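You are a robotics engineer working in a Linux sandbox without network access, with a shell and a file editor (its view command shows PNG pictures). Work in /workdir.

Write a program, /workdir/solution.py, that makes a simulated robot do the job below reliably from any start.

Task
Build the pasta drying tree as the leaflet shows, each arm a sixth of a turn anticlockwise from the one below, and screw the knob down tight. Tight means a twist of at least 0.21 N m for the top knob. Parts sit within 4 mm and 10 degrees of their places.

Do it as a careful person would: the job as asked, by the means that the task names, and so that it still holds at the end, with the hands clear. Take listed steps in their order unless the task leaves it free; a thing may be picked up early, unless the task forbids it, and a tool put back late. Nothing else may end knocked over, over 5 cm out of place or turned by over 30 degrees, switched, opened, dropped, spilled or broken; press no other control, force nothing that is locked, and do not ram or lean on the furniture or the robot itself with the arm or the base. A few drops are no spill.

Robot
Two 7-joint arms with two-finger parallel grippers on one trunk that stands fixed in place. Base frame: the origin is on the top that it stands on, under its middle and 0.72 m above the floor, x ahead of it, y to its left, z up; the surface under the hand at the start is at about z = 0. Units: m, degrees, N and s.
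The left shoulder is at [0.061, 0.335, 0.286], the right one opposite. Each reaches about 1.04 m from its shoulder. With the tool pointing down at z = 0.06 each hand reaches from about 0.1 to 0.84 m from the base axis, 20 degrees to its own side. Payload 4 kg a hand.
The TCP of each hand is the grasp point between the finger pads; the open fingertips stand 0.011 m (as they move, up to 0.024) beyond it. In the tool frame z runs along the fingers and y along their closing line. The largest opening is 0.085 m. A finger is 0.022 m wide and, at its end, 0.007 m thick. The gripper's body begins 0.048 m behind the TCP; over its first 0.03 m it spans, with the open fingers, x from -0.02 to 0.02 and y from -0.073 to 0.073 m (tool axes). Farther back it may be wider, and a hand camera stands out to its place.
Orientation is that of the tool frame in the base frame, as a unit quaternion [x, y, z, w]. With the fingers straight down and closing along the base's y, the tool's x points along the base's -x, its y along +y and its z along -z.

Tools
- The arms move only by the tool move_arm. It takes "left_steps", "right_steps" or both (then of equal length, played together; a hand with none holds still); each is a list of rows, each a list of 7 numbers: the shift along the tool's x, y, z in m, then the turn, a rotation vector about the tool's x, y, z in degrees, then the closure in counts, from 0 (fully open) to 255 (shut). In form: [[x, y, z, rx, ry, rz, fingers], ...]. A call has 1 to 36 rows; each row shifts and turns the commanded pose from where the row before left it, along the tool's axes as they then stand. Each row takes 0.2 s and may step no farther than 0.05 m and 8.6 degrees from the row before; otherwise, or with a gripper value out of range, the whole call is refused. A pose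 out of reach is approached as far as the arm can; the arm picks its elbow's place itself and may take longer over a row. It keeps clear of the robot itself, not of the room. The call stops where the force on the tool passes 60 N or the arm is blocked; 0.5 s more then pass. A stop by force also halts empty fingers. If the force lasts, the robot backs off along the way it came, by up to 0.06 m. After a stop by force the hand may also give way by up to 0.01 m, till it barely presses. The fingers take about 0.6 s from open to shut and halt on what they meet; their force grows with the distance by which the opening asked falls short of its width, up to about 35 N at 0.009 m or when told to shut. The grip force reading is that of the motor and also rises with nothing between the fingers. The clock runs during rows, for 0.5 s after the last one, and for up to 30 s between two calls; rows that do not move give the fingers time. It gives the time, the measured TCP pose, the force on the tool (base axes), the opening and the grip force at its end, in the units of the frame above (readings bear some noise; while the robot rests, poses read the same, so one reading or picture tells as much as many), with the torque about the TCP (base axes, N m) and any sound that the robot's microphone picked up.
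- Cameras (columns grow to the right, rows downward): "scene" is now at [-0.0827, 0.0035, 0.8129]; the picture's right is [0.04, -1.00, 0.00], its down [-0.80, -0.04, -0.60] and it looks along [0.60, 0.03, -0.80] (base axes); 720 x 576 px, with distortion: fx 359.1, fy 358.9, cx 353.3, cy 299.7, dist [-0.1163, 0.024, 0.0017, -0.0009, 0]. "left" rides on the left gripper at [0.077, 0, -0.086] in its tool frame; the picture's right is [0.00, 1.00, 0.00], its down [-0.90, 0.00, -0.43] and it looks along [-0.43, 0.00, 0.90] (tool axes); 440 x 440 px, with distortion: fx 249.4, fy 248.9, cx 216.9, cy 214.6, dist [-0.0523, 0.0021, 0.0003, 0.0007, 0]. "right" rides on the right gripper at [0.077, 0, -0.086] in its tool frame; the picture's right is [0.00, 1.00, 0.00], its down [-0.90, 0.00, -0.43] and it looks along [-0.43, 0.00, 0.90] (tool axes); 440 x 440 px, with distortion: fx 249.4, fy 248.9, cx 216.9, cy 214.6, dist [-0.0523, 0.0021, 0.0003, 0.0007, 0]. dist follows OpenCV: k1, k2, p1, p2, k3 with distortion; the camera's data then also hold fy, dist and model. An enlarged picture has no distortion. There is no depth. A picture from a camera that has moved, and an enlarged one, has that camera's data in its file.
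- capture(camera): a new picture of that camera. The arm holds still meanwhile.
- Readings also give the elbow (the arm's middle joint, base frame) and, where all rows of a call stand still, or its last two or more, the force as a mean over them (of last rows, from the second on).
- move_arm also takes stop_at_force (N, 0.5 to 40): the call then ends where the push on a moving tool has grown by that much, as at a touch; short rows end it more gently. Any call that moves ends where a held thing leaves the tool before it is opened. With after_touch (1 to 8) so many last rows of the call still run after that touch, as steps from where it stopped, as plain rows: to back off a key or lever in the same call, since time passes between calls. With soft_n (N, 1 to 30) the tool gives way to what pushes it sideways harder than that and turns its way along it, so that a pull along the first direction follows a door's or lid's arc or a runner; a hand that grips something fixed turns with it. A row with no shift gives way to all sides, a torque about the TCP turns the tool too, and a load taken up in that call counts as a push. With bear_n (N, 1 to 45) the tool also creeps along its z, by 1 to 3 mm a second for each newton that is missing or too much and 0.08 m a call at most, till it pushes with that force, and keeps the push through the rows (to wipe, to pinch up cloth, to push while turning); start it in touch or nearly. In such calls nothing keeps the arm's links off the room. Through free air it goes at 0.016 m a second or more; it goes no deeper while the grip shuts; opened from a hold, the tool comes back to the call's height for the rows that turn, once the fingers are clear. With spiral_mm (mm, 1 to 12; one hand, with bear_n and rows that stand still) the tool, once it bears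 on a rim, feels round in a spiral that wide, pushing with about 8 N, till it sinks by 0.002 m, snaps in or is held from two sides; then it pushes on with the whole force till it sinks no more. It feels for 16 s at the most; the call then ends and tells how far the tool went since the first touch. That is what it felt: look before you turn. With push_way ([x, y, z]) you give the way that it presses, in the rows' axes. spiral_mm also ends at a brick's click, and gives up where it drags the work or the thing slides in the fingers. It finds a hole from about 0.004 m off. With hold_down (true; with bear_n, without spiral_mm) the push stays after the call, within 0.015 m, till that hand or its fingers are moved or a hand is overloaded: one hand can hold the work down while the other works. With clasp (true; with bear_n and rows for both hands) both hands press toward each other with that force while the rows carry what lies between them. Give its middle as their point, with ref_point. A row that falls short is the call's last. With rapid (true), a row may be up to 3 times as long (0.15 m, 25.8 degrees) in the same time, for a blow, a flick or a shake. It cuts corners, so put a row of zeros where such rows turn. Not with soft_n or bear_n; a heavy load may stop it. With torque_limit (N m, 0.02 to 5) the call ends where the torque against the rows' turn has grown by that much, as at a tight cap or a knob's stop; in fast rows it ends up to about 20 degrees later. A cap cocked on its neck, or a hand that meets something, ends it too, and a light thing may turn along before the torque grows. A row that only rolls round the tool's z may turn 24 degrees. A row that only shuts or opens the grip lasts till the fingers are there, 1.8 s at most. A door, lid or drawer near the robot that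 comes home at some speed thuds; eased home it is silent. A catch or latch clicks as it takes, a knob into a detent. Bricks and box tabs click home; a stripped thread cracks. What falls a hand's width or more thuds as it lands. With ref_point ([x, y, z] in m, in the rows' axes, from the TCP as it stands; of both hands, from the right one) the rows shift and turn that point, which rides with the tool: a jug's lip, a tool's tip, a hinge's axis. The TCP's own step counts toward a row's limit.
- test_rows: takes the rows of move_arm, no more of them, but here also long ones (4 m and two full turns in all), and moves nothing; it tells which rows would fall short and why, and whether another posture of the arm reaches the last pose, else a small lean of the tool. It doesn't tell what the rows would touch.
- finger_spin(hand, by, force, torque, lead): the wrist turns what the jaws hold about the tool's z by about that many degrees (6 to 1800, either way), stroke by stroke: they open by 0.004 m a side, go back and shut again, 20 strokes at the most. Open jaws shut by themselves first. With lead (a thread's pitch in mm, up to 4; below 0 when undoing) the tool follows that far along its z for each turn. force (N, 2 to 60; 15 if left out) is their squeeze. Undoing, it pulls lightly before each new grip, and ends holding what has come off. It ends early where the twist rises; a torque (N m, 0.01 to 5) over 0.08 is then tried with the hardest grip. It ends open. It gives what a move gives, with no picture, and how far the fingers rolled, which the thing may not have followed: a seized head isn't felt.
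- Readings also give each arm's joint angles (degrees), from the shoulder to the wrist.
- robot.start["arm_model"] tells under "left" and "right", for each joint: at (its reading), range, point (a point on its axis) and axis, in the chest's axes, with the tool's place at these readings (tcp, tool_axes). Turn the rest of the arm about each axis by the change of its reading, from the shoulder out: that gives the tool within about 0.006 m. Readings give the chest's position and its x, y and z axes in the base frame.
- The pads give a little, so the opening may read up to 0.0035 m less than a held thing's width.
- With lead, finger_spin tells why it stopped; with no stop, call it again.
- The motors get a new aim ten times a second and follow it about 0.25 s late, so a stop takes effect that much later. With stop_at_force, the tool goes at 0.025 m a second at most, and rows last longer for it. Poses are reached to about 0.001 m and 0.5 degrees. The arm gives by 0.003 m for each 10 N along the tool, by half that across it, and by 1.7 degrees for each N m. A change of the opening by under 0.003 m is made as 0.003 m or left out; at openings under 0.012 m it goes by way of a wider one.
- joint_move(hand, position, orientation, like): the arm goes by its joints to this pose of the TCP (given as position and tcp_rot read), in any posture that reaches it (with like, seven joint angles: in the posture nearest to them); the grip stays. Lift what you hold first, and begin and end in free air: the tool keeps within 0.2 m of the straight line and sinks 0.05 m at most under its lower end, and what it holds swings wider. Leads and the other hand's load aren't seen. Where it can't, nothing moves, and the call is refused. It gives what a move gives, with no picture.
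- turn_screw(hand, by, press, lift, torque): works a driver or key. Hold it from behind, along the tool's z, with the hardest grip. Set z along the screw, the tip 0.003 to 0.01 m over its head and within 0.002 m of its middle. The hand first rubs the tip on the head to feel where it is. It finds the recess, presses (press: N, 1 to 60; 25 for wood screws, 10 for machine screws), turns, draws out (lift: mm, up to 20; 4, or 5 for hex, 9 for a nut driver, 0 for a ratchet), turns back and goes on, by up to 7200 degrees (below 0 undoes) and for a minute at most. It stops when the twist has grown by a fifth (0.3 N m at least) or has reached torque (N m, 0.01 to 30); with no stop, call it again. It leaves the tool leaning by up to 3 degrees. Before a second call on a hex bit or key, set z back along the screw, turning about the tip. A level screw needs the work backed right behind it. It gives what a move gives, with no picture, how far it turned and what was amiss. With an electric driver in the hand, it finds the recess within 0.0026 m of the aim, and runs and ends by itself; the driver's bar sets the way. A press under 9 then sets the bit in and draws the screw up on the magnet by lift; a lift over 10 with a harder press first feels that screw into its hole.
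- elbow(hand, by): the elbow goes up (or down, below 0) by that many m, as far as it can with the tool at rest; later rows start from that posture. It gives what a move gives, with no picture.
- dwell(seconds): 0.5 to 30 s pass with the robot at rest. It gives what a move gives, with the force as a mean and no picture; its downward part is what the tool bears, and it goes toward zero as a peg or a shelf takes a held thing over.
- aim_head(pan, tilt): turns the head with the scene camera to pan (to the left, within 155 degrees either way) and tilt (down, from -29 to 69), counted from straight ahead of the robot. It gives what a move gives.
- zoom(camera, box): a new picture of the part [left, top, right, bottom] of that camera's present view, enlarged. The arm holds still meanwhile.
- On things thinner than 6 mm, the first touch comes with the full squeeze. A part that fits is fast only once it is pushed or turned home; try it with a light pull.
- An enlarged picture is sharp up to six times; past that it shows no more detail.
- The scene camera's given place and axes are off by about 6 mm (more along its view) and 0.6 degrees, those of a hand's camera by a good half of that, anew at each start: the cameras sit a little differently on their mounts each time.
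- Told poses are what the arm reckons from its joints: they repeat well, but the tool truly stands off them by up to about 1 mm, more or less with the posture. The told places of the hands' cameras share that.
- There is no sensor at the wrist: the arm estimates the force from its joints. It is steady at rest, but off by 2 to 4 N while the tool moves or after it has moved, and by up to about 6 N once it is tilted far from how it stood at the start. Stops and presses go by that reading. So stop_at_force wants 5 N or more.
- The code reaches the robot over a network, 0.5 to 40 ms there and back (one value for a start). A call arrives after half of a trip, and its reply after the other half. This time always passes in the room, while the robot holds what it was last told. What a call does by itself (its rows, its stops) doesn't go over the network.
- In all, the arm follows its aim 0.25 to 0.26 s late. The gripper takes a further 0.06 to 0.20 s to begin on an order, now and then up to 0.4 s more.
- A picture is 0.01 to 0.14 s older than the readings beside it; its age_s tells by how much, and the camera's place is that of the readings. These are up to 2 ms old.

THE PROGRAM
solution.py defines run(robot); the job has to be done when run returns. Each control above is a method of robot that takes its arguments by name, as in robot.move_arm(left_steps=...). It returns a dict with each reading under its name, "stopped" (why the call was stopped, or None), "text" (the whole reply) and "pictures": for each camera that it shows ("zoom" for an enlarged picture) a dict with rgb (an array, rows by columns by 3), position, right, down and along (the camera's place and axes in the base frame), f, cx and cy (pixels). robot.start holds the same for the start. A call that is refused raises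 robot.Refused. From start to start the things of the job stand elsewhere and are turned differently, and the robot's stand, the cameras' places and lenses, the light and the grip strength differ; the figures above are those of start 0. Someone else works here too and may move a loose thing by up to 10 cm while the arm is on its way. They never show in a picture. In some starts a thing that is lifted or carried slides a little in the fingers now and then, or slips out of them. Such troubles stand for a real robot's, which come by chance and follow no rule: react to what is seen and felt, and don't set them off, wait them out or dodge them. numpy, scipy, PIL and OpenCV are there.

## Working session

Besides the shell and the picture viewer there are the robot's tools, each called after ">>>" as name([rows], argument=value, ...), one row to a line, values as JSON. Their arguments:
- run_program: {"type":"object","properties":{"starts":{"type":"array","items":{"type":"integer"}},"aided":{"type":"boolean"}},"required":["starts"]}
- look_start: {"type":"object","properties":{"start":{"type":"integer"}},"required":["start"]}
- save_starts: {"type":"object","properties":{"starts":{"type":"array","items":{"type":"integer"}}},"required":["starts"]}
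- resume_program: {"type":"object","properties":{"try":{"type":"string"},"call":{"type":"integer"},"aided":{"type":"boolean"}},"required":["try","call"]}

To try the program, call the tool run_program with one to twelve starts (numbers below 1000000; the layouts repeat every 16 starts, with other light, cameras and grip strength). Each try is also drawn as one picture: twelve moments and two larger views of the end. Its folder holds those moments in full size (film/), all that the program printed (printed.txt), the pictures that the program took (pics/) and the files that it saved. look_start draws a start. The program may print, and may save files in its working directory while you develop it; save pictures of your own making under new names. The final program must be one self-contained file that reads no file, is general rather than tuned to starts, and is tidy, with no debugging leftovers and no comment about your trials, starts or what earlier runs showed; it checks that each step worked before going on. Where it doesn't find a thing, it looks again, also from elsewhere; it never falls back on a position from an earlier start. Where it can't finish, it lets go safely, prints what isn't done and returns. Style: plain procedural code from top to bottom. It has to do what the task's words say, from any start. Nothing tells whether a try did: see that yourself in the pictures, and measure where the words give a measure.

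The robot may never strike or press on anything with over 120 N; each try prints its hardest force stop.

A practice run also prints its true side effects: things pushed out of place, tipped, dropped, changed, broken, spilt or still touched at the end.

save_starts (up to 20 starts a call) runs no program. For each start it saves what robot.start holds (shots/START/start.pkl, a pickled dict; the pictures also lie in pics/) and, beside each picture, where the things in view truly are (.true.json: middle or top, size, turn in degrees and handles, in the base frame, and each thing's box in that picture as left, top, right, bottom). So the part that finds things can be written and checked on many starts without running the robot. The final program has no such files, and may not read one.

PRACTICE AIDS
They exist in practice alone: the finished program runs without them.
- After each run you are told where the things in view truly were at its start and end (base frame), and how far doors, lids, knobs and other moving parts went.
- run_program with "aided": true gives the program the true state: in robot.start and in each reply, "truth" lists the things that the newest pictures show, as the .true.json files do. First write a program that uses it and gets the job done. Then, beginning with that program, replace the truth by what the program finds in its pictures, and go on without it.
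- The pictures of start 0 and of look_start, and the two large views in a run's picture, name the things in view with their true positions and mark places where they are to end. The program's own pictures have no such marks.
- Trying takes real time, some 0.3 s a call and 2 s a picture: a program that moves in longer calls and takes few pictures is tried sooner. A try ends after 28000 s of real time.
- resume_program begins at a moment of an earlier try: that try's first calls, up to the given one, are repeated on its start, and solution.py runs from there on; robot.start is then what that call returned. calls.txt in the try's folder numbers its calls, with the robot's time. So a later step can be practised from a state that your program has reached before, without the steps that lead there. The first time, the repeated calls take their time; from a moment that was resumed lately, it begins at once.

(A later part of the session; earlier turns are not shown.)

```bash
cd /workdir && cat src/a_base.py src/b_shapes.py
```

```text
"""Builds the pasta drying tree: column, spindle, six arms with spacer rings between them, knob.

Poses are 4 x 4 matrices in the base frame. Lengths are in m and angles in degrees, but for the
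outlines of parts and hands, which are in mm. A part's z is its axis, upward in the finished tree;
its x points to a corner of its hexagon, which on a drying arm is the way of the rod.
"""
import cv2
import numpy as np
from numpy.linalg import inv, norm
from scipy.optimize import least_squares
from scipy.sparse.csgraph import dijkstra
from scipy.spatial.distance import cdist
from scipy.spatial.transform import Rotation

X, Y, Z = np.eye(3)
HANDS = ("left", "right")
OTHER = {"left": "right", "right": "left"}

now = {}      # the robot and its latest readings
arms = {}     # for each hand: its arm's geometry, its camera, its grip and what it holds
world = {}    # the mats, the leaflet, the foot, the loose parts and the parts built in
dice = np.random.default_rng(0)


class Setback(Exception):
    """A step did not work and has to be tried afresh."""


# ---------------------------------------------------------------- geometry

def unit(v):
    return v / np.maximum(norm(v, axis=-1, keepdims=True), 1e-12)


def wrap(angle, period=360):
    return (angle + period / 2) % period - period / 2


def grid(*values):
    """All combinations of the values, as one flat array for each."""
    return [v.ravel() for v in np.meshgrid(*values, indexing="ij")]


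def pose(rotation=np.eye(3), place=(0, 0, 0)):
    rotation, place = np.asarray(rotation, float), np.asarray(place, float)
    T = np.zeros(np.broadcast_shapes(rotation.shape[:-2], place.shape[:-1]) + (4, 4))
    T[..., :3, :3], T[..., :3, 3], T[..., 3, 3] = rotation, place, 1
    return T


def shift(x=0.0, y=0.0, z=0.0):
    return pose(place=np.stack(np.broadcast_arrays(x, y, z), -1))


def turn(axis, angle):
    a = np.radians(np.asarray(angle, float))[..., None, None]
    K = np.cross(np.eye(3), axis)
    return pose(np.eye(3) + np.sin(a) * K + (1 - np.cos(a)) * (K @ K))


def nudge(x):
    """The pose for a shift x[:3] and a rotation vector x[3:] in radians."""
    return pose(Rotation.from_rotvec(x[3:]).as_matrix(), x[:3])


def carry(T, points):
    return points @ np.swapaxes(T[..., :3, :3], -1, -2) + T[..., None, :3, 3]


def heading(T):
    return np.degrees(np.arctan2(T[..., 1, 0], T[..., 0, 0]))


def apart(A, B):
    """The distance and the angle between two poses."""
    angle = np.degrees(Rotation.from_matrix(A[:3, :3].T @ B[:3, :3]).magnitude())
    return norm(A[:3, 3] - B[:3, 3]), angle


def upright(place, angle):
    return pose(place=place) @ turn(Z, angle)


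def pointing(azimuth, tilt):
    """The tool tilted from straight down toward an azimuth; at a positive tilt its camera is on top."""
    return turn(Z, azimuth) @ turn(Y, -np.asarray(tilt, float)) @ turn(X, 180)


# ---------------------------------------------------------------- the shapes of the parts

def lathe(profile, sides=60, at=np.eye(4)):
    """A round or hexagonal surface from (radius, height) pairs; a profile that runs down is a hole.

    The first and the last stretch of the profile only give the faces that adjoin the surface.
    Each sample of its edges has a point, a direction and the normals of the two faces there.
    """
    r, z = np.array(profile, float).T / 1000
    half = np.pi / sides
    a = np.arange(sides) * 2 * half
    to_corner = np.stack([np.cos(a), np.sin(a), 0 * a], 1) / (np.cos(half) if sides == 6 else 1)
    to_face = np.stack([np.cos(a + half), np.sin(a + half), 0 * a], 1)
    corner = r[:, None, None] * to_corner + z[:, None, None] * Z
    normal = unit(np.diff(z)[:, None, None] * to_face - np.diff(r)[:, None, None] * Z)
    lines = [(corner[i], np.roll(corner[i], -1, 0), normal[i - 1], normal[i]) for i in range(1, len(r) - 1)]
    lines += [(corner[i], corner[i + 1], np.roll(normal[i], 1, 0), normal[i])
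              for i in range(1, len(r) - 2) if z[i] != z[i + 1]]
    samples = []
    for p, q, one, two in lines:
        length = norm(q[0] - p[0])
        count = max(1, round(length / (0.0012 if length < 0.03 else 0.0024)))
        samples += [np.stack([p + (k + 0.5) / count * (q - p), unit(q - p), one, two]) for k in range(count)]
    edges = np.concatenate(samples, 1) @ at[:3, :3].T
    edges[0] += at[:3, 3]
    hole = z[-1] < z[0]
    order = slice(-2, 0, -1) if hole else slice(1, -1)
    return dict(edges=edges, r=r[order], z=z[order], sides=sides, back=inv(at), hole=hole)


def wires(lines, pitch):
    """A shape of straight edges that always show, from the ends of each."""
    samples = []
    for p, q in np.array(lines, float):
        points = np.linspace(p, q, int(norm(q - p) / pitch) + 2) / 1000
        samples.append(np.stack(np.broadcast_arrays(points, unit(q - p), Z, -Z)))
    return [dict(edges=np.concatenate(samples, 1), r=[0], z=[0], sides=0, back=np.eye(4), hole=False)]


def hex_hole(radius, top, bottom, through=False):
    return lathe([(radius + 1, top), (radius, top), (radius, bottom), (radius + 1 if through else 0, bottom)], 6)


def hex_peg(radius):
    return dict(lathe([(0, -26), (radius - 1.3, -26), (radius, -23), (radius, 0), (radius + 1, 0)], 6), peg=True)


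def spindle_shaft(start):
    return lathe([(6, start - 1), (6, start), (6, 158.3), (2.8, 166), (0, 166)], 6)


THREAD = lathe([(0, 166), (2.85, 166), (2.85, 174), (2.1, 175), (0, 175)], 18)
KNOB_CAP = [(11 + 5 * np.cos(a), 33 + 5 * np.sin(a)) for a in np.radians(np.arange(0, 91, 18))]
SHAPES = {
    "mat": wires([[(x, -115, 7), (x, 115, 7)] for x in (-140, 140)] + [[(-125, y, 7), (125, y, 7)] for y in (-130, 130)], 3),
    "foot": [lathe([(20, -27.5), (19, -27.5), (19, -0.8), (18.2, 0), (0, 0)]), hex_hole(8.25, 0, -27)],
    "column": [lathe([(0, 0), (15, 0), (15, 114.2), (14.2, 115), (0, 115)]), hex_peg(8), hex_hole(6.25, 115, 88)],
    "spindle": [lathe([(0, 0), (13, 0), (13, 4), (0, 4)]), hex_peg(6), spindle_shaft(4), THREAD],
    "tip": [spindle_shaft(145), THREAD],
    "arm": [lathe([(0, -7), (13.2, -7), (14, -6.2), (14, 6.2), (13.2, 7), (0, 7)]), hex_hole(6.35, 7, -7, True),
            lathe([(5, 12), (5, 13), (5, 147.5), (6.8, 149), (6.8, 157.5), (6.4, 158.9), (5.5, 159.7), (4.3, 160),
                   (0, 160)], 30, turn(Y, 90))],
    "ring": [lathe([(0, -7), (12.5, -7), (12.5, 7), (0, 7)]), lathe([(9, 7), (8.5, 7), (8.5, -7), (9, -7)], 48)],
    "knob": [lathe([(0, 0), (12.5, 0), (12.5, 24), (16, 24)] + KNOB_CAP + [(0, 38)]),
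             lathe([(0, 20), (7.7, 20), (7.7, 0), (9, 0)], 48)],
}
WIDTH = {"column": 0.030, "spindle": 0.012, "arm": 0.028, "ring": 0.025, "knob": 0.032}
SOCKET_TOP = 0.053    # the height of the foot's socket, where the column's shoulder rests
STEPS = ([("column", 0.0), ("spindle", 0.115)]
         + [("ring" if k % 2 else "arm", 0.126 + 0.014 * k) for k in range(11)]
         + [("knob", 0.273)])    # the leaflet's order, with each part's height over the socket


def inside(shape, points):
    solid = np.zeros(points.shape[:-1], bool)
    for s in shape:
        x, y, z = np.moveaxis(carry(s["back"], points), -1, 0)
        r = np.maximum(abs(y), abs(y) / 2 + 0.866 * abs(x)) if s["sides"] == 6 else np.hypot(x, y)
        skin = -1e-4 if s["hole"] else 1e-4
        within = (r < np.interp(z, s["z"], s["r"]) - skin) & (z > s["z"][0] + skin) & (z < s["z"][-1] - skin)
        solid = solid & ~within if s["hole"] else solid | within
    return solid


def balls(points, radius):
    points = np.reshape(points, (-1, 3))
    return np.column_stack([points, np.broadcast_to(radius, len(points))])


def chain(start, end, radius, pitch):
    count = int(norm(np.subtract(end, start)) / pitch) + 2
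    return balls(np.linspace(start, end, count), radius)


def hoop(radius, height, thickness, count):
    a = np.arange(count) * 2 * np.pi / count
    return balls(np.stack([radius * np.cos(a), radius * np.sin(a), height + 0 * a], 1), thickness)


BULK = {    # each part as balls (x, y, z, radius), for keeping clear of it
    "foot": np.vstack([hoop(0.068, -0.041, 0.0135, 32), hoop(0.008, -0.01, 0.013, 6)]),
    "column": np.vstack([chain(0.008 * Z, 0.107 * Z, 0.016, 0.012), chain(-0.02 * Z, 0 * Z, 0.009, 0.01)]),
    "spindle": np.vstack([chain(-0.021 * Z, 0.169 * Z, 0.0072, 0.007), hoop(0.009, 0.002, 0.0045, 8)]),
    "arm": np.vstack([hoop(0.007, 0, 0.008, 6), chain(0.018 * X, 0.154 * X, 0.0065, 0.009)]),
    "ring": hoop(0.006, 0, 0.0078, 8),
    "knob": np.vstack([chain(0.009 * Z, 0.02 * Z, 0.0135, 0.01), hoop(0.008, 0.031, 0.0088, 8)]),
}


def bulk(kind, T):
    return balls(carry(T, BULK[kind][:, :3]), BULK[kind][:, 3])
```

```bash
cd /workdir && cat src/c_kin.py src/d_plan.py
```

```text
# ---------------------------------------------------------------- the robot's body

CAMERA = pose(np.array([[0, 1, 0], [-0.9026, 0, -0.4305], [-0.4305, 0, 0.9026]]).T, (0.077, 0, -0.086))
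SHUT = 0.0
OPEN = 0.085


def note(reply):
    if "left_position" in reply:
        now["readings"] = reply
    return reply


def tool(hand):
    readings = now["readings"]
    return pose(Rotation.from_quat(readings[hand + "_tcp_rot"]).as_matrix(), readings[hand + "_position"])


def joints(hand):
    return np.array(now["readings"][hand + "_joint angles"])


def opening(hand):
    return now["readings"][hand + "_finger_gap"]


def learn_arms(start):
    """Works out each arm's axes and tool with all of its joints at zero."""
    for hand in HANDS:
        model = start["arm_model"][hand]
        T = pose(np.array(start["chest axes"]).T, start["chest position"])
        points, axes = [], []
        for angle, point, axis in zip(model["at"], np.array(model["point"]), unit(np.array(model["axis"]))):
            points.append(T[:3, :3] @ point + T[:3, 3])
            axes.append(T[:3, :3] @ axis)
            T = T @ pose(place=point) @ turn(axis, -angle) @ pose(place=-point)
        arms[hand] = dict(points=np.array(points), axes=np.array(axes), limits=np.array(model["range"]),
                          tool=T @ pose(np.array(model["tool_axes"]).T, model["tcp"]),
                          mount=np.eye(4), aim=None, asked=OPEN, load=None)


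def forward(hand, q):
    """The tool's pose and the places of shoulder, elbow and wrist for joint angles q."""
    arm, T, places = arms[hand], np.eye(4), []
    for i, (point, axis) in enumerate(zip(arm["points"], arm["axes"])):
        if i % 2:
            places.append(T[..., :3, :3] @ point + T[..., :3, 3])
        T = T @ (pose(place=point) @ turn(axis, q[..., i]) @ pose(place=-point))
    return T @ arm["tool"], np.stack(places, -2)


def euler_zyz(R, sign):
    return np.degrees([np.arctan2(sign * R[..., 1, 2], sign * R[..., 0, 2]),
                       sign * np.arccos(np.clip(R[..., 2, 2], -1, 1)),
                       np.arctan2(sign * R[..., 2, 1], -sign * R[..., 2, 0])])


def inverse(hand, T, swivel, flip):
    """Joint angles for a tool pose, with the elbow swivelled from straight up and the wrist bent one way."""
    arm = arms[hand]
    heights = arm["points"][:, 2]
    upper, fore = heights[3] - heights[1], heights[5] - heights[3]
    shoulder = np.array([*arm["points"][0, :2], heights[1]])
    reach = T[..., :3, 3] - (arm["tool"][2, 3] - heights[5]) * T[..., :3, 2] - shoulder
    length, way = norm(reach, axis=-1, keepdims=True), unit(reach)
    side = unit(np.cross(Z, way))
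    angle = np.radians(swivel)[..., None]
    out = np.cross(way, side) * np.cos(angle) + side * np.sin(angle)
    cosine = np.clip((upper ** 2 + length ** 2 - fore ** 2) / (2 * upper * length), -1, 1)
    along, hinge = cosine * way + np.sqrt(1 - cosine ** 2) * out, np.cross(out, way)
    R = np.stack([np.cross(hinge, along), hinge, along], -1)
    bend = np.degrees(np.arccos(np.clip((length[..., 0] ** 2 - upper ** 2 - fore ** 2) / (2 * upper * fore), -1, 1)))
    first = euler_zyz(R, np.where((along * way)[..., :2].sum(-1) < 0, -1, 1))
    wrist = np.swapaxes(R @ turn(Y, bend)[..., :3, :3], -1, -2) @ T[..., :3, :3] @ arm["tool"][:3, :3].T
    q = np.stack(np.broadcast_arrays(*first, bend, *euler_zyz(wrist, flip)), -1)
    return q * np.round(arm["axes"][:, 1] + arm["axes"][:, 2])


def spare(hand, q):
    """How far the joint nearest to an end of its range is from it."""
    low, high = arms[hand]["limits"].T
    return np.minimum(q - low, high - q).min(-1)


def fingertip(gap):
    """How far the fingertips stand beyond the TCP at an opening."""
    return np.sqrt(0.05715 ** 2 - (gap / 2 - 0.0049) ** 2) - 0.032


def hand_boxes(gap):
    """The hand in its tool frame as rounded boxes: middles, half sizes and radii."""
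    w, tip = 500 * gap, 1000 * fingertip(gap)
    finger = [(-11, 11, w, w + 7, tip - 38, tip, 0),
              (-8, 8, w + 7, w + 14, tip - 38, tip - 7, 0),
              (-14, 14, w, w + 30, tip - 60, tip - 40, 1),
              (-19, 19, w, 66, -60, tip - 58, 1)]
    body = [(-19, 19, -74, 74, -100, -50, 2),
            (0, 0, 0, 0, -260, -132, 42),
            (-55, -30, -18, 18, -124, -84, 3),
            (81, 81, -6, 6, -100, -100, 21),
            (30, 70, -10, 10, -125, -105, 3),
            (30, 80, -46, 46, -184, -152, 5)]
    boxes = np.array(finger + [(a, b, -d, -c, e, f, r) for a, b, c, d, e, f, r in finger] + body) / 1000
    low, high = boxes[:, 0:6:2], boxes[:, 1:6:2]
    return (low + high) / 2, (high - low) / 2, boxes[:, 6]


def pad_edges(gap):
    """The edges of both finger pads that the hand's camera sees."""
    w, tip = 500 * gap + 0.1, 1000 * fingertip(gap)
    root = tip - 37.4
    lines = np.array([[(x, w + y, root + 1), (x, w + y, tip - 6)] for x, y in ((11, 1.57), (11, 6.64), (-11, 0))]
                     + [[(x, w + 2, z), (x, w + 6, z)] for x, z in ((11, root), (9.9, tip - 1.66))]
                     + [[(-x, w, z), (x, w, z)] for x, z in ((10, root), (5, tip + 0.1))])
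    return wires(np.vstack([lines, lines * [1, -1, 1]]), 0.6)


def hand_balls(gap, pitch):
    """Balls over the hand's boxes, no farther apart than pitch."""
    found = []
    for middle, half, radius in zip(*hand_boxes(gap)):
        steps = [np.linspace(-h, h, int(np.ceil(2 * h / pitch)) + 1) for h in half]
        found.append(balls(middle + np.stack(grid(*steps), 1), radius))
    return np.vstack(found)


LINK_RADII = np.array([0.065] * 8 + [0.055] * 5 + [0.06])


def link_points(places):
    shoulder, elbow, wrist = np.moveaxis(places[..., None, :, :], -2, 0)
    upper, fore = np.linspace(0, 1, 8)[:, None], np.linspace(0, 1, 7)[1:, None]
    return np.concatenate([shoulder + upper * (elbow - shoulder), elbow + fore * (wrist - elbow)], -2)


def arm_balls(hand, q, gap):
    T, places = forward(hand, q)
    body = hand_balls(gap, 0.025)
    return np.vstack([balls(link_points(places), LINK_RADII), balls(carry(T, body[:, :3]), body[:, 3] + 0.004)])


# ---------------------------------------------------------------- keeping clear

MAT_HALF = np.array([0.14, 0.13])
MAT_TOP = 0.008
FOOT_TOP = 0.0255
CRADLES = np.array([(x, y, 0.018) for xs, ys in (((0.019, -0.038), (-0.113, -0.078)), ((0.049, -0.064), (-0.036, -0.016)))
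                    for x in xs for y in ys])    # the posts on the left mat that hold column and spindle
SPINDLE_BEDS = np.array([(0.049, -0.026, 0.016), (-0.064, -0.026, 0.016)])
SWIVELS, FLIPS = grid(np.arange(-75.0, 76, 15), [1, -1])


def support(points, inset=-0.002):
    """The height of what a thing would lie on at these points: table, mat or foot."""
    height = np.zeros(points.shape[:-1])
    for T in world["mats"]:
        height[(MAT_HALF - abs((points - T[:3, 3]) @ T[:3, :2])).min(-1) > inset] = MAT_TOP
    for bed in carry(world["mats"][0], SPINDLE_BEDS):
        height[norm(points[..., :2] - bed[:2], axis=-1) < 0.008] = bed[2]
    for foot in world["built"][:1]:
        height[norm(points[..., :2] - foot["pose"][:2, 3], axis=-1) < 0.08 - inset] = FOOT_TOP
    return height


def ground(points):
    """The height to stay above, with room for furniture behind and beside the work."""
    off = points - world["middle"]
    return np.where((off[..., 0] < -0.54) | (abs(off[..., 1]) > 0.67), 0.25, support(points))


def obstacles(without=None):
    """All that stands on the table, as balls."""
    parts = [bulk(p["kind"], p["pose"]) for p in world["loose"] + world["built"] if p is not without]
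    return np.vstack([world["fixed"], balls(carry(world["mats"][0], CRADLES), 0.007)] + parts)


def body_of(hand):
    """An arm as it stands now, with what it holds, as balls."""
    found, load = [arm_balls(hand, joints(hand), opening(hand))], arms[hand]["load"]
    if load:
        found.append(bulk(load["kind"], tool(hand) @ load["held"]))
    return np.vstack(found)


def load_of(hand):
    load = arms[hand]["load"]
    return bulk(load["kind"], load["held"]) if load else None


def hand_room(T, gap, things, load=None):
    """The free room round the hand, and round its load, at each of the tool poses T."""
    middle, half, radius = hand_boxes(gap)
    probes = hand_balls(gap, 1.0)
    if load is not None:
        probes = np.vstack([probes, load])
    points = carry(T, probes[:, :3])
    room = (points[..., 2] - probes[:, 3] - ground(points)).min(-1)
    for i, local in enumerate(carry(inv(T), things[:, :3])):
        near = norm(local + 0.1 * Z, axis=1) < 0.27 + things[:, 3]
        if room[i] > 0 and near.any():
            local, size = local[near], things[near, 3:]
            out = np.maximum(abs(local[:, None] - middle) - half, 0)
            room[i] = min(room[i], (np.sqrt((out * out).sum(2)) - radius - size).min())
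            if load is not None:
                room[i] = min(room[i], (cdist(local, load[:, :3]) - load[:, 3] - size).min())
    return room


def link_room(hand, places, things):
    """The free room round upper arm and forearm."""
    points = link_points(places)[..., 2:, :]
    room = (points[..., 2] - LINK_RADII[2:] - np.maximum(ground(points), 0.045)).min(-1)
    own = norm(things[:, :2] - arms[hand]["points"][0, :2], axis=1) < 0.002
    tall = things[(things[:, 2] + things[:, 3] > 0.045) & ~own]
    gaps = (cdist(points.reshape(-1, 3), tall[:, :3]) - tall[:, 3]).min(1).reshape(points.shape[:-1])
    return np.minimum(room, (gaps - LINK_RADII[2:]).min(-1))


def postures(hand, paths):
    """Joint angles for each path of tool poses in each posture, and how awkward they are."""
    q = inverse(hand, paths[:, None], SWIVELS[:, None], FLIPS[:, None])
    least = spare(hand, q).min(-1)
    straight = abs(q[..., 5]).min(-1)
    jump = abs(np.diff(q, axis=2)).max(axis=(2, 3), initial=0)
    cost = (np.maximum(28 - least, 0) / 8) ** 2 + (np.maximum(25 - straight, 0) / 8) ** 2 + (SWIVELS / 40) ** 2
    return q, np.where((least > 2) & (straight > 6) & (jump < 50), cost, np.inf)


def options(hand, paths, gap, things, margin, load=None, start=None):
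    """For each path, the best posture in which the arm keeps clear, and its cost (inf for none).

    The hand has to keep a margin at each pose of the path; the way from start adds to the cost.
    After setbacks the costs are stirred, so that the same plan is not made again.
    """
    q, cost = postures(hand, paths)
    cost += dice.uniform(0, world["setbacks"] / 2, (len(paths), 1)) + dice.uniform(0, world["setbacks"] / 4, cost.shape[1])
    if start is not None:
        cost = cost + abs(q[:, :, 0] - start).max(-1) / 70
    for i in np.flatnonzero(np.isfinite(cost).any(1)):
        if (hand_room(paths[i], gap, things, load) < margin).any():
            cost[i] = np.inf
            continue
        some = np.flatnonzero(np.isfinite(cost[i]))
        room = link_room(hand, forward(hand, q[i, some])[1], things).min(1)
        cost[i, some] += np.where(room > 0.01, np.maximum(0.05 - room, 0) * 60, np.inf)
    best = cost.argmin(1)
    rows = np.arange(len(paths))
    return q[rows, best], cost[rows, best]


def exact(hand, q, T):
    """The joint angles near q that put the tool at T."""
    def error(x):
        miss = inv(T) @ forward(hand, x)[0]
        return np.concatenate([miss[:3, 3], 0.2 * Rotation.from_matrix(miss[:3, :3]).as_rotvec(), 2e-5 * (x - q)])
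    return least_squares(error, q, max_nfev=8).x


def sweep(a, b):
    """At most how far any bit of an arm moves between joint angles a and b."""
    return np.radians(abs(b - a) @ [0.8, 0.8, 0.6, 0.6, 0.4, 0.4, 0.15])


def arm_room(hand, q, things):
    """The free room round an arm and its load at each of the joint angles q."""
    T, places = forward(hand, q)
    return np.minimum(link_room(hand, places, things) + 0.01, hand_room(T, opening(hand), things, load_of(hand)))


def exposure(places):
    """How badly a part would fall from these places: from high up, or over the table's front edge."""
    off = places - world["middle"]
    return 10 * np.maximum(off[..., 2] - 0.1, 0) + 20 * np.maximum(off[..., 0] + 0.02, 0)


def effort(hand, a, b):
    """What it costs to go from joint angles a to b: the time it takes, and more for a load that is exposed."""
    time = 0.6 + abs(b - a).max(-1) / 25 + norm(b - a, axis=-1) / 100
    if not arms[hand]["load"]:
        return time
    return time * (4 + np.mean([exposure(forward(hand, a + s * (b - a))[0][..., :3, 3]) ** 2 for s in (0.15, 0.5, 0.85)], 0))


def stepping_stones(hand, ends, spread, count=50):
    """Random joint angles between two ends, half of them with the tool near the straight way."""
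    share = dice.uniform(size=(count, 1))
    q = ends[0] + share * (ends[1] - ends[0]) + dice.normal(size=(count, 7)) * dice.uniform(0, spread, (count, 1))
    T, (first, last) = forward(hand, q)[0], forward(hand, ends)[0][:, :3, 3]
    T[:, :3, 3] = first + share * (last - first) + dice.uniform([-0.15, -0.1, 0], [0.05, 0.1, spread / 110], (count, 3))
    near = inverse(hand, T[:, None], SWIVELS, FLIPS)
    unlike = norm(near - q[:, None], axis=2) + 1000 * (spare(hand, near) < 5)
    q = np.vstack([q, near[np.arange(count), unlike.argmin(1)]])
    return q[spare(hand, q) > 5]


def find_way(hand, goal, things):
    """Joint angles to pass on the cheapest clear way to goal over random stepping stones; None if there is none."""
    stops = ends = np.array([joints(hand), goal])
    end_room, verdicts = arm_room(hand, ends, things), {}

    def clear(i, j):
        if (i, j) not in verdicts:
            share = np.linspace(0, 1, int(sweep(stops[i], stops[j]) / 0.02) + 4)
            q = stops[i] + np.outer(share - 0.12 * np.sin(2 * np.pi * share), stops[j] - stops[i])    # finest at the ends
            margin = np.minimum((end_room - 0.003 + 0.03 * sweep(q[:, None], ends)).min(1), 0.02)
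            verdicts[i, j] = all((arm_room(hand, q[k::4], things) >= margin[k::4]).all() for k in (1, 3, 2, 0))
        return verdicts[i, j]

    if end_room[1] < -0.002:
        return None
    if not arms[hand]["load"] and clear(0, 1):
        return list(ends)
    for spread in (25, 45, 70):
        stones = stepping_stones(hand, ends, spread)
        stops = np.vstack([stops, stones[arm_room(hand, stones, things) > 0.025]])
        cost = effort(hand, stops[:, None], stops)
        for _ in range(len(verdicts) + 4 * spread):
            total, onward = dijkstra(cost, indices=1, return_predecessors=True)
            if not np.isfinite(total[0]):
                break
            way = [0]
            while way[-1] != 1:
                way.append(onward[way[-1]])
            blocked = next((leg for leg in zip(way, way[1:]) if not clear(*leg)), None)
            if not blocked:
                return list(stops[way])
            cost[blocked] = cost[blocked[::-1]] = np.inf
            cost[[i for i in blocked if i > 1]] *= 1.15
    return None


# ---------------------------------------------------------------- moving

def counts(gap):
    return float(np.clip(255 * (1 - gap / OPEN), 0, 255))


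def set_fingers(hand, gap):
    arms[hand]["asked"] = gap
    note(now["robot"].move_arm(**{hand + "_steps": [[0] * 6 + [counts(gap)]]}))


def glide(hand, goal, step=0.04, **how):
    """Moves the tool straight to goal; tells why the move was stopped, if it was.

    The rows start from the pose last commanded, which the arm holds only to about a millimetre.
    """
    start, aim = tool(hand), arms[hand]["aim"]
    if aim is not None and apart(aim, start)[0] < 0.002:
        miss = inv(aim) @ start
        start = aim @ nudge(0.3 * np.concatenate([miss[:3, 3], Rotation.from_matrix(miss[:3, :3]).as_rotvec()]))
    R, way = start[:3, :3], goal[:3, 3] - start[:3, 3]
    spin = Rotation.from_matrix(R.T @ goal[:3, :3]).as_rotvec()
    count = int(np.clip(np.ceil(max(norm(way) / step, np.degrees(norm(spin)) / 7)), 1, 36))
    rows = []
    for _ in range(count):
        rows.append([*(R.T @ way / count).tolist(), *np.degrees(spin / count).tolist(), counts(arms[hand]["asked"])])
        R = R @ Rotation.from_rotvec(spin / count).as_matrix()
    stopped = note(now["robot"].move_arm(**{hand + "_steps": rows}, **how))["stopped"]
    arms[hand]["aim"] = None if stopped else goal
    return stopped


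def settle(hand, goal):
    """Moves the tool to goal through free air, and once more if it misses it."""
    for _ in range(3):
        stopped = glide(hand, goal)
        if stopped:
            raise Setback(f"a move was stopped ({stopped})")
        distance, angle = apart(tool(hand), goal)
        if distance < 0.001 and angle < 0.7:
            break


def swing(hand, a, b):
    """Goes from joint angles a to b, in pieces so short that the robot's own way is the one planned."""
    T = forward(hand, np.linspace(a, b, 9))[0]
    places = T[:, :3, 3]
    bulge = norm(places - np.linspace(places[0], places[-1], 9), axis=1).max()
    sinking = min(places[0, 2], places[-1, 2]) - places[:, 2].min()
    tipping = np.degrees(norm(np.diff(T[:, 2, :3], axis=0), axis=1).sum())
    if bulge < 0.06 and sinking < 0.03 and tipping < (50 if arms[hand]["load"] else 100):
        arms[hand]["aim"] = None
        try:
            reply = note(now["robot"].joint_move(hand=hand, position=places[-1].tolist(), like=b.tolist(),
                                                 orientation=Rotation.from_matrix(T[-1, :3, :3]).as_quat().tolist()))
        except now["robot"].Refused as refusal:
            if abs(b - a).max() < 10:
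                raise Setback(f"a move was refused ({refusal})")
        else:
            if reply["stopped"]:
                raise Setback(f"a move was stopped ({reply['stopped']})")
            return
    swing(hand, a, (a + b) / 2)
    swing(hand, (a + b) / 2, b)


def make_way(hand, keep_out):
    """Moves an empty hand aside if its arm is near any of the balls keep_out."""
    def room(q):
        body = arm_balls(hand, q, opening(hand))[3:]
        return (cdist(body[:, :3], keep_out[:, :3]) - body[:, 3:] - keep_out[:, 3]).min()

    if arms[hand]["load"] or room(joints(hand)) > 0.04:
        return
    shoulder = arms[hand]["points"][1]
    outward = np.sign(shoulder[1])
    bearing, reach, height, azimuth = grid(outward * np.arange(-20, 81, 20), [0.36, 0.48], [0.26, 0.4], [0, 90, 180, 270])
    places = turn(Z, bearing)[:, :3, 0] * reach[:, None] + shoulder * [1, 1, 0] + height[:, None] * Z
    paths = (pose(place=places) @ pointing(azimuth, 0))[:, None]
    things = np.vstack([obstacles(), body_of(OTHER[hand])])
    q, cost = options(hand, paths, opening(hand), things, 0.04, start=joints(hand))
    for i in np.argsort(cost)[:np.isfinite(cost).sum()]:
        way = find_way(hand, q[i, 0], things) if room(q[i, 0]) > 0.06 else None
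        if way:
            for a, b in zip(way, way[1:]):
                swing(hand, a, b)
            return


def travel(hand, goal, q):
    """Brings the tool to goal; q holds the joint angles there and on the path that is to follow."""
    target = exact(hand, q[0], goal)
    way = find_way(hand, target, obstacles()) or [target]
    swept = [x for a, b in zip(way, way[1:]) for x in np.linspace(a, b, 6)] + list(q)
    keep_out = [arm_balls(hand, x, opening(hand))[3:] for x in swept]
    if arms[hand]["load"]:
        keep_out += [bulk(arms[hand]["load"]["kind"], forward(hand, x)[0] @ arms[hand]["load"]["held"]) for x in swept]
    make_way(OTHER[hand], np.vstack(keep_out))
    way = find_way(hand, target, np.vstack([obstacles(), body_of(OTHER[hand])]))
    if not way:
        raise Setback("no clear way for the arm")
    for a, b in zip(way, way[1:]):
        swing(hand, a, b)


def get_clear(hand):
    """Draws a hand up or back if it is close to anything."""
    things = np.vstack([obstacles(), body_of(OTHER[hand])])

    def room(poses):
        return hand_room(poses, opening(hand), things, load_of(hand))

    T, steps = tool(hand), np.linspace(0.015, 0.075, 5)
    if room(T[None])[0] < 0.015:
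        way = max([shift(z=steps) @ T, T @ shift(z=-steps)], key=lambda poses: np.minimum(room(poses), 0.02).sum())
        glide(hand, way[-1], step=0.015)
```

```bash
cd /workdir && cat src/f_find.py
```

```text
# ---------------------------------------------------------------- finding things by their colour

def whole_view(camera):
    height, width = now["robot"].start["pictures"][camera]["rgb"].shape[:2]
    return zoom(camera, [0, 0, width, height])


def spot_depth(level, radius):
    """How much darker each pixel is than what lies within radius on both sides of it, along every line."""
    filled = []
    for way in np.round(radius * turn(Z, np.arange(0, 180, 15))[:, :2, 0]).astype(int):
        line = cv2.line(np.zeros((2 * radius + 1,) * 2, np.uint8), (radius - way).tolist(), (radius + way).tolist(), 1)
        filled.append(cv2.morphologyEx(level, cv2.MORPH_CLOSE, line))
    return np.min(filled, 0) - level


def colour_map(view, colour):
    """Up to 1, how blue or grey each pixel is, or how much paler or darker than what is round it."""
    red, green, blue = np.log(view["smooth"] + 4).transpose(2, 0, 1).copy()
    warmth = red - blue
    warmth -= np.median(np.append(warmth[warmth > 0.3], 0.6)) - 0.6    # the room's wood shows the light's cast
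    scale = view["f"] / view["pose"][2, 3]
    if colour == "blue":
        return np.clip((-0.22 - warmth) / 0.1, -1, 1)
    if colour == "grey":
        return np.clip((0.26 - abs(warmth)) / 0.08, -1, 1)
    if colour == "dark":
        return np.clip(spot_depth(green, int(0.03 * scale)) / 0.4, 0, 1) * np.clip((warmth - 0.05) / 0.2, 0, 1)
    around = np.log(cv2.medianBlur(view["rgb"][..., 1].copy(), 2 * int(0.04 * scale) + 1) + 4.0)
    return np.clip((green - around) / 0.25, 0, 1) * np.clip((warmth + 0.35) / 0.15, 0, 1)


def colour_at(views, colour, points, screens):
    """The mean colour value at a grid of points, of the views in which no hand or ball hides them."""
    total, count = 0, 0
    for view in views:
        clear = np.ones(view["rgb"].shape[:2], np.float32)
        depths = carry(inv(view["pose"]), screens[:, :3])[:, 2]
        for pixel, depth, radius in zip(project(view, screens[:, :3]), depths, screens[:, 3]):
            if depth > 0.16:
                cv2.circle(clear, pixel.astype(int).tolist(), int(1.15 * radius * view["f"] / depth) + 1, 0, -1)
        pixels = project(view, points)
        seen = sample(clear, pixels)
        seen[seen > 0] *= unhidden(view, points[seen > 0]) * (3 if view["hand"] else 1)
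        total, count = total + seen * sample(colour_map(view, colour).astype(np.float32), pixels), count + seen
    return total / np.maximum(count, 1)


def stencil(half_length, half_width, corner, margin, height, count=50):
    """Points and their weights on a line inside a rounded rectangle and on one outside it."""
    x, y = grid(*[np.arange(-h - 2 * margin, h + 2 * margin, margin / 4) for h in (half_length, half_width)])
    beyond = np.column_stack([abs(x) - half_length + corner, abs(y) - half_width + corner])
    distance = norm(np.maximum(beyond, 0), axis=1) + np.minimum(beyond.max(1), 0) - corner
    lines = []
    for sign in (1, -1):
        line = np.flatnonzero(abs(distance + sign * margin) < margin / 7)
        line = np.random.default_rng(0).permutation(line)[:count]
        lines.append(np.column_stack([x[line], y[line], height + 0 * line, 0 * line + sign / len(line)]))
    return np.vstack(lines)


def scan(views, colour, marks, yaws, middle, half, pitch, screens):
    """Tries a stencil at all yaws and all places within half of middle; gives the best ones with their votes."""
    span, size = int(norm(marks[:, :2], axis=1).max() / pitch) + 1, 2 * int(half / pitch) + 1
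    steps = (np.arange(size + 2 * span) - span - size // 2) * pitch
    x, y = np.meshgrid(middle[0] + steps, middle[1] + steps, indexing="ij")
    maps = {z: colour_at(views, colour, np.stack([x, y, z + 0 * x], -1), screens) for z in set(marks[:, 2])}
    votes = np.zeros((len(yaws), size, size), np.float32)
    for k, yaw in enumerate(yaws):
        cells = np.round(carry(turn(Z, yaw), marks[:, :3])[:, :2] / pitch).astype(int) + span
        for (i, j), (z, weight) in zip(cells, marks[:, 2:].tolist()):
            votes[k] += weight * maps[z][i:i + size, j:j + size]
    best = votes.max(0)
    peaks = np.argwhere((best == cv2.dilate(best, np.ones((9, 9), np.uint8))) & (best > 0.3))
    peaks = sorted(peaks.tolist(), key=lambda p: -best[p[0], p[1]])
    return [(best[i, j], upright((x[i + span, 0], y[0, j + span], 0), yaws[votes[:, i, j].argmax()])) for i, j in peaks]


def leaflet_marks():
    """The leaflet's stencil: its base plate, and the board that slopes back from the plate's front."""
    plate = stencil(0.0965, 0.21, 0, 0.016, 0)
    y, z = grid([-0.228, -0.195, -0.1, 0, 0.1, 0.195, 0.228], [0.08, 0.16, 0.245])
    weights = np.where(abs(y) > 0.21, -1 / 12, 1 / 30)
    return np.vstack([plate, np.column_stack([0.0965 - 0.575 * z, y, z, weights])]) * [1, 1, 1, 2 / 3]


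# ---------------------------------------------------------------- the layout

def calibrate(hand):
    """Measures how the camera sits on the hand, from the finger pads in its picture."""
    set_fingers(hand, OPEN)
    pads, T = pad_edges(opening(hand)), tool(hand)
    views = [close_up(hand, point, radius) for point, radius in
             zip(carry(T, np.array([[0, 0, -0.01], [0, 0.045, -0.008], [0, -0.045, -0.008]])), (0.08, 0.033, 0.033))]
    for view in views:
        view["hands"] = []
    camera, give = views[0]["pose"], (0.01, 0.01, 0.4, 0.4)
    seen = search(views[0], pads, pose(place=np.outer([0, -4, 4, -8, 8], camera[:3, 2]) / 1000) @ T, 0.014, give)[0]
    seen, score = fit(views[1:], pads, seen, give, prior=T)
    if score < 0.55:
        raise Setback(f"the {hand} camera does not make out its fingers")
    arms[hand]["mount"] = inv(views[0]["told"]) @ T @ inv(seen) @ camera


def robot_balls(above=0.0):
    """The head's pole and the arms' posts, these up to so far above the shoulders."""
    posts = [chain([*arm["points"][0, :2], 0], [*arm["points"][0, :2], arm["points"][1, 2] + above], 0.06, 0.04)
             for arm in arms.values()]
    return np.vstack(posts + [chain((0, 0, 0), now["robot"].start["pictures"]["scene"]["position"], 0.05, 0.04)])


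def find_layout():
    """Finds the two mats and the leaflet."""
    views = [whole_view(camera) for camera in ("scene", *HANDS)]
    screens = np.vstack([robot_balls()] + [body_of(hand) for hand in HANDS])
    region, yaws = ((0.3, 0), 0.8, 0.008, screens), np.arange(-45, 45, 3)
    mats = []
    for vote, T in scan(views, "blue", stencil(*MAT_HALF, 0.01, 0.016, MAT_TOP), yaws, *region):
        if vote > 0.8 and all(apart(T, other)[0] > 0.25 for other in mats):
            mats.append(T)
    leaflets = scan(views[:1], "grey", leaflet_marks(), yaws, *region)
    if len(mats) < 2 or not leaflets or leaflets[0][0] < 0.9:
        raise Setback("the mats and the leaflet are not all in view")
    world["mats"] = sorted(mats[:2], key=lambda T: -T[1, 3])
    world["middle"] = (mats[0] + mats[1])[:3, 3] / 2
    y, z = grid(np.linspace(-0.2, 0.2, 15), np.linspace(0, 0.25, 11))
    board = carry(leaflets[0][1], np.column_stack([0.085 - 0.575 * z, y, z]))
    world["fixed"] = np.vstack([robot_balls(0.3), balls(board, 0.028)])
    world["doubts"] = [T[:3, 3] for T in world["mats"]] + [world["middle"]]


# ---------------------------------------------------------------- the loose parts

def all_round(step):
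    return turn(Z, np.arange(0, 360, step))


def lengthwise(middle, height, rolls):
    """A long part's poses as it lies along x either way round, from its middle's pose with x along it."""
    slides, yaws, rolls = grid([0, -0.035, 0.035], [0, 180], rolls)
    return shift(slides, 0, height) @ turn(Z, yaws) @ turn(X, rolls) @ inv(middle)


FLIP = turn(X, 180)
LONG = ("column", "spindle", "arm")
MIDDLES = {"foot": np.eye(4), "column": shift(z=0.0575) @ turn(Y, -90), "spindle": shift(z=0.0745) @ turn(Y, -90),
           "arm": shift(x=0.073), "ring": np.eye(4), "knob": shift(z=0.019)}
RESTS = {    # the ways in which a part may lie at a place, each as a set of guesses
    "foot": [shift(z=SOCKET_TOP) @ turn(Z, np.arange(0, 60, 6))],
    "column": [lengthwise(MIDDLES["column"], 0.015, [0, 20, 40])],
    "spindle": [lengthwise(MIDDLES["spindle"], 0.013, [0, 20, 40])],
    "arm": [lengthwise(MIDDLES["arm"], 0.007, [0]), lengthwise(MIDDLES["arm"], 0.011, [-60, -30, 30, 60, 90])],
    "ring": [shift(z=[0.007]), np.concatenate([shift(z=0.008) @ all_round(24) @ turn(X, tilt) for tilt in (24, 36)]),
             shift(z=0.0125) @ all_round(20)[:9] @ turn(X, 90)],
    "knob": [shift(z=[0.0]), shift(z=[0.038]) @ FLIP, shift(z=0.015) @ all_round(15) @ turn(X, 82) @ inv(MIDDLES["knob"]),
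             shift(z=0.02) @ all_round(45) @ turn(X, 20) @ inv(MIDDLES["knob"])],
}
LOOKS = [    # colour, stencil, yaws, least vote, the parts that look like that, and the radius of a close-up
    ("grey", stencil(0.08, 0.08, 0.08, 0.016, 0.02), [0], 1.0, ["foot"], 0.05),
    ("pale", stencil(0.0575, 0.015, 0, 0.008, 0.022), np.arange(0, 180, 3), 0.55, ["column"], 0.1),
    ("pale", stencil(0.087, 0.0055, 0.0055, 0.005, 0.016), np.arange(0, 180, 2), 0.35, ["arm", "spindle"], 0.125),
    ("dark", stencil(0.014, 0.014, 0.014, 0.008, 0.016), [0], 0.3, ["ring", "knob"], 0.045),
]
SURE = {"foot": 0.55, "column": 0.58, "spindle": 0.49, "arm": 0.62, "ring": 0.52, "knob": 0.55}    # the least likeness
FREE = (0.006, 0.006, 15, 25)


def misses(part):
    """How often a hand has come up empty at the place of a loose part."""
    body = bulk(part["kind"], part["pose"])[:, :3]
    return sum(norm(body - T[:3, 3], axis=1).min() < 0.035 for T in world["misses"])


def missing(kind):
    """How many parts of a kind are not built in, not held and not known to lie somewhere."""
    known = (world["built"] + [part for part in world["loose"] if misses(part) < 2]
             + [arm["load"] for arm in arms.values() if arm["load"]])
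    return sum(k == kind for k, _ in [("foot", 0)] + STEPS) - sum(part["kind"] == kind for part in known)


def doubt(place):
    """Forgets the loose parts round a place, so that the next survey looks there."""
    world["loose"] = [p for p in world["loose"] if norm(middle_of(p)[:2] - place[:2]) > 0.13]
    world["doubts"].append(place)


def on_table(points):
    off = points - world["middle"]
    return (abs(off[..., 0] + 0.2) < 0.4) & (abs(off[..., 1]) < 0.62)


def surface(kind):
    return np.concatenate([s["edges"][0] for s in SHAPES[kind]])


def grounded(view, kind, T):
    """The lowest pose near T in which a part rests on what is under it and looks much the same in a view."""
    middle = T @ MIDDLES[kind]
    sight, turns = middle[:3, 3] - view["pose"][:3, 3], [pose(middle[:3, :3])]
    if abs(T[2, 2]) > 0.96:
        turns.append(turn(Z, heading(T)) @ (FLIP if T[2, 2] < 0 else np.eye(4)))
    if kind in LONG:
        turns = np.concatenate([turn(unit(np.cross(Z, middle[:3, 0])), np.arange(-6, 6.1, 0.5)) @ R for R in turns])
    middles = pose(place=middle[:3, 3]) @ np.array(turns)
    for _ in range(2):
        points = carry(middles @ inv(MIDDLES[kind]), surface(kind)[::2])
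        gaps = (points[..., 2] - support(points, 0.003)).min(1) - FOOT_TOP * (kind == "foot")
        middles = pose(place=np.outer(gaps / abs(sight[2]), sight)) @ middles
    return middles[middles[:, 2, 3].argmin()] @ inv(MIDDLES[kind])


def fit_lying(view, kind, T, reach):
    resting = carry(MIDDLES[kind], np.outer([-0.07, 0.07] if kind in LONG else [0], X))
    return fit([view], SHAPES[kind], grounded(view, kind, T), FREE, reach=reach, resting=resting)[0]


def likeness(view, kind, T):
    """Up to 1, how well the edges of a part at T show, in the mean and in their rarest direction."""
    points, ways = outline(view, SHAPES[kind], T)
    if len(points) < 12:
        return 0.0
    pixels, normals = edge_normals(view, T, points, ways)
    offset, strength = nearest_edges(view, pixels, normals, 1.2)
    hits = strength * np.exp(-0.5 * offset ** 2)
    weights = (normals @ np.linalg.eigh(normals.T @ normals)[1][:, 0]) ** 4
    return np.sqrt(hits.mean() * min(hits.mean(), weights @ hits / weights.sum()))


def coloured_like(view, kind, T):
    """Whether the picture shows the part's steel, pale wood or dark wood inside its outline."""
    points, _, one, two = np.concatenate([s["edges"] for s in SHAPES[kind]], 1)
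    inner = project(view, carry(T, points - 0.0015 * unit(one + two)))
    colour = np.median(sample(view["smooth"], inner[None])[0], 0)
    red, green, blue = np.log(colour + 4) - world["wood"]
    if kind in ("foot", "spindle"):
        return red - blue < -0.35
    if kind in LONG:
        return colour[0] > 240 or (red - blue > -0.55 and green > -0.1)
    return red - blue > -0.55 and green < 0.55


def far_fetched(view, kind, T):
    """Whether a ring or knob would lean with no edge to lean on, or a ring show as a mere rectangle."""
    if kind == "ring" and abs(T[:3, 2] @ unit((T - view["pose"])[:3, 3])) < 0.25:
        return True
    on_edge = np.ptp(support(carry(T, surface(kind)))) > 0
    return kind in ("ring", "knob") and 0.3 < abs(T[2, 2]) < (0.75 if on_edge else 0.98)


def resting_at(place, kinds):
    """The ways in which parts of these kinds may lie at a place, as pairs of a kind and guesses."""
    base = shift(z=support(place[None, :3, 3])[0]) @ place
    return [(kind, base @ guesses) for kind in kinds for guesses in RESTS[kind]]


def identify(view, candidates, radius):
    """Which of the candidates, slid by up to radius, a view shows: score, kind and pose."""
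    small, best = halved(view), (0, 0.0, None, None)
    for kind, guesses in candidates:
        poses, scale = slide(small, SHAPES[kind], guesses, radius, 0.0008)
        for T in poses[:5]:
            T = fit_lying(small, kind, fit_lying(small, kind, T, 1.5 + scale), 2.0)
            score = likeness(small, kind, T) - 0.25 * (not coloured_like(view, kind, T)) - 0.15 * far_fetched(view, kind, T)
            merit = (score - 0.25) * np.sqrt(len(outline(view, SHAPES[kind], T)[0]))
            if merit > best[0]:
                best = (merit, score, kind, T)
    _, score, kind, T = best
    return score, kind, grounded(view, kind, fit_lying(view, kind, T, 2.0)) if kind else None


def is_known(points, reach):
    """Whether most of these points are within reach of what is known to stand on the table."""
    known = obstacles(without=next(iter(world["built"]), None))
    return (cdist(points, known[:, :3]) < known[:, 3] + reach).any(1).mean() > 0.5


def middle_of(part):
    return (part["pose"] @ MIDDLES[part["kind"]])[:3, 3]


def note_part(hand, mark, kinds, radius):
    """Takes a close look at a mark and notes the part that lies there, or a hint of it; tells whether it is sure."""
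    view = close_up(hand, mark[:3, 3] + 0.02 * Z, radius)
    score, kind, T = identify(view, resting_at(mark, kinds), 0.024)
    if not kind or score < SURE[kind] - 0.2:
        return False
    part, shown = dict(kind=kind, pose=T, score=score), unhidden(view, carry(T, surface(kind))).mean()
    if score < SURE[kind] or shown < 0.8:
        world["hints"].append(dict(part, merit=(min(score - SURE[kind], 0) + 0.2) * shown ** 2))
        return False
    if kind == "foot":
        world["built"].append(dict(kind=kind, pose=upright([*T[:2, 3], SOCKET_TOP], heading(T))))
    elif not is_known(bulk(kind, T)[:, :3], 0):
        world["loose"].append(part)
    return True


def open_hints():
    """The hints of parts that are still missing, first those that several pictures agree on."""
    def backing(hint):
        same = [h for h in hints if h["kind"] == hint["kind"] and norm(middle_of(h) - middle_of(hint)) < 0.006]
        return sum(sorted(h["merit"] for h in same)[-3:]) + hint["merit"]

    hints = [h for h in world["hints"] if missing(h["kind"]) > 0 and not is_known(bulk(h["kind"], h["pose"])[:, :3], 0)]
    return sorted(hints, key=backing, reverse=True)


def look_over(hand):
    """Measures the mat under a hand's camera, and notes the parts in view that are not known yet."""
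    view, spot = whole_view(hand), tool(hand)[:2, 3]
    colours = np.log(view["smooth"].reshape(-1, 3) + 4)
    world["wood"] = np.median(colours[colours[:, 0] - colours[:, 2] > 0.3], 0)
    for i, mat in enumerate(world["mats"]):
        if norm(mat[:2, 3] - spot) < 0.2 and len(outline(view, SHAPES["mat"], mat)[0]) > 200:
            T, score = search(view, SHAPES["mat"], mat @ turn(Z, [0, -2, 2, -4, 4]), 0.025, (0.02, 0.0003, 0.02, 3))
            if score > 0.5:
                world["mats"][i] = upright(T[:3, 3] * [1, 1, 0], heading(T))
    screens = np.vstack([world["fixed"]] + [body_of(h) for h in HANDS]
                        + [bulk(p["kind"], p["pose"]) for p in world["built"][1:]])
    for colour, marks, yaws, least, kinds, radius in LOOKS:
        blanks = 0
        wanted = any(missing(kind) > 0 for kind in kinds)
        for vote, mark in scan([view], colour, marks, yaws, spot, 0.4, 0.0025, screens) if wanted else ():
            points = carry(mark, marks[marks[:, 3] > 0, :3])
            if vote < least or blanks > 4 or all(missing(kind) <= 0 for kind in kinds):
                break
            if on_table(mark[:3, 3]) and unhidden(view, points).all() and ("foot" in kinds or not is_known(points, 0.006)):
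                blanks += not note_part(hand, mark, kinds, radius)
    return view


def hover(spot, height=0.33, tilts=(0, -20, 20), azimuths=range(0, 360, 30)):
    """Brings an empty hand's camera to look down on a spot; tells which hand."""
    azimuth, tilt, rise = grid(azimuths, tilts, [0, 0.12])
    paths = (pose(place=spot) @ pointing(azimuth, tilt) @ shift(-0.03, 0, -height - rise))[:, None]
    plans = []
    for hand in HANDS:
        if not arms[hand]["load"]:
            q, cost = options(hand, paths, OPEN, obstacles(), 0.04, start=joints(hand))
            cost += abs(tilt - tilts[0]) / 15 + 15 * rise
            plans.append((cost.min(), hand, paths[cost.argmin(), 0], q[cost.argmin()]))
    cost, hand, goal, q = min(plans, key=lambda p: p[0])
    if not np.isfinite(cost):
        raise Setback("no hand gets over the place")
    set_fingers(hand, OPEN)
    travel(hand, goal, q)
    make_way(OTHER[hand], chain(spot, spot + 0.25 * Z, 0.15, 0.1))
    return hand


def survey():
    """Looks down on the places in doubt, on what may be a part, then on the rest of the table, till all is found."""
    places, visited = world["doubts"] or [T[:3, 3] for T in world["mats"]], [np.full(3, np.inf)]
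    world.update(doubts=[], hints=[])
    x, y = grid(np.arange(-0.52, 0.17, 0.04), np.arange(-0.58, 0.59, 0.04))
    unseen = world["middle"] + np.column_stack([x, y, 0 * x])
    unseen = unseen[cdist(unseen, world["fixed"][:, :3] * [1, 1, 0]).min(1) > 0.07]
    unseen = unseen[np.argsort(cdist(unseen, places).min(1) + np.maximum(-0.25 - unseen[:, 0] + world["middle"][0], 0))]
    while any(missing(kind) > 0 for kind in RESTS) and len(visited) < 30:
        spots = [spot * [1, 1, 0] for spot in places + [middle_of(hint) for hint in open_hints()[:3]] + list(unseen)]
        spot = next((spot for spot in spots if norm(visited - spot, axis=1).min() > 0.06), None)
        if spot is None:
            break
        visited.append(spot)
        try:
            view = look_over(hover(spot, tilts=np.roll([0, -20, 20], world["setbacks"] // 2)))
        except Setback:
            for hand in HANDS:
                get_clear(hand)
            continue
        seen = np.all([unhidden(view, unseen + 0.05 * way) for way in (X, Y, -X, -Y)], 0)
        unseen = unseen[~seen | (norm(unseen - spot, axis=1) > 0.25)]
    while world["built"] and open_hints():
        world["loose"].append(open_hints()[0])
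```

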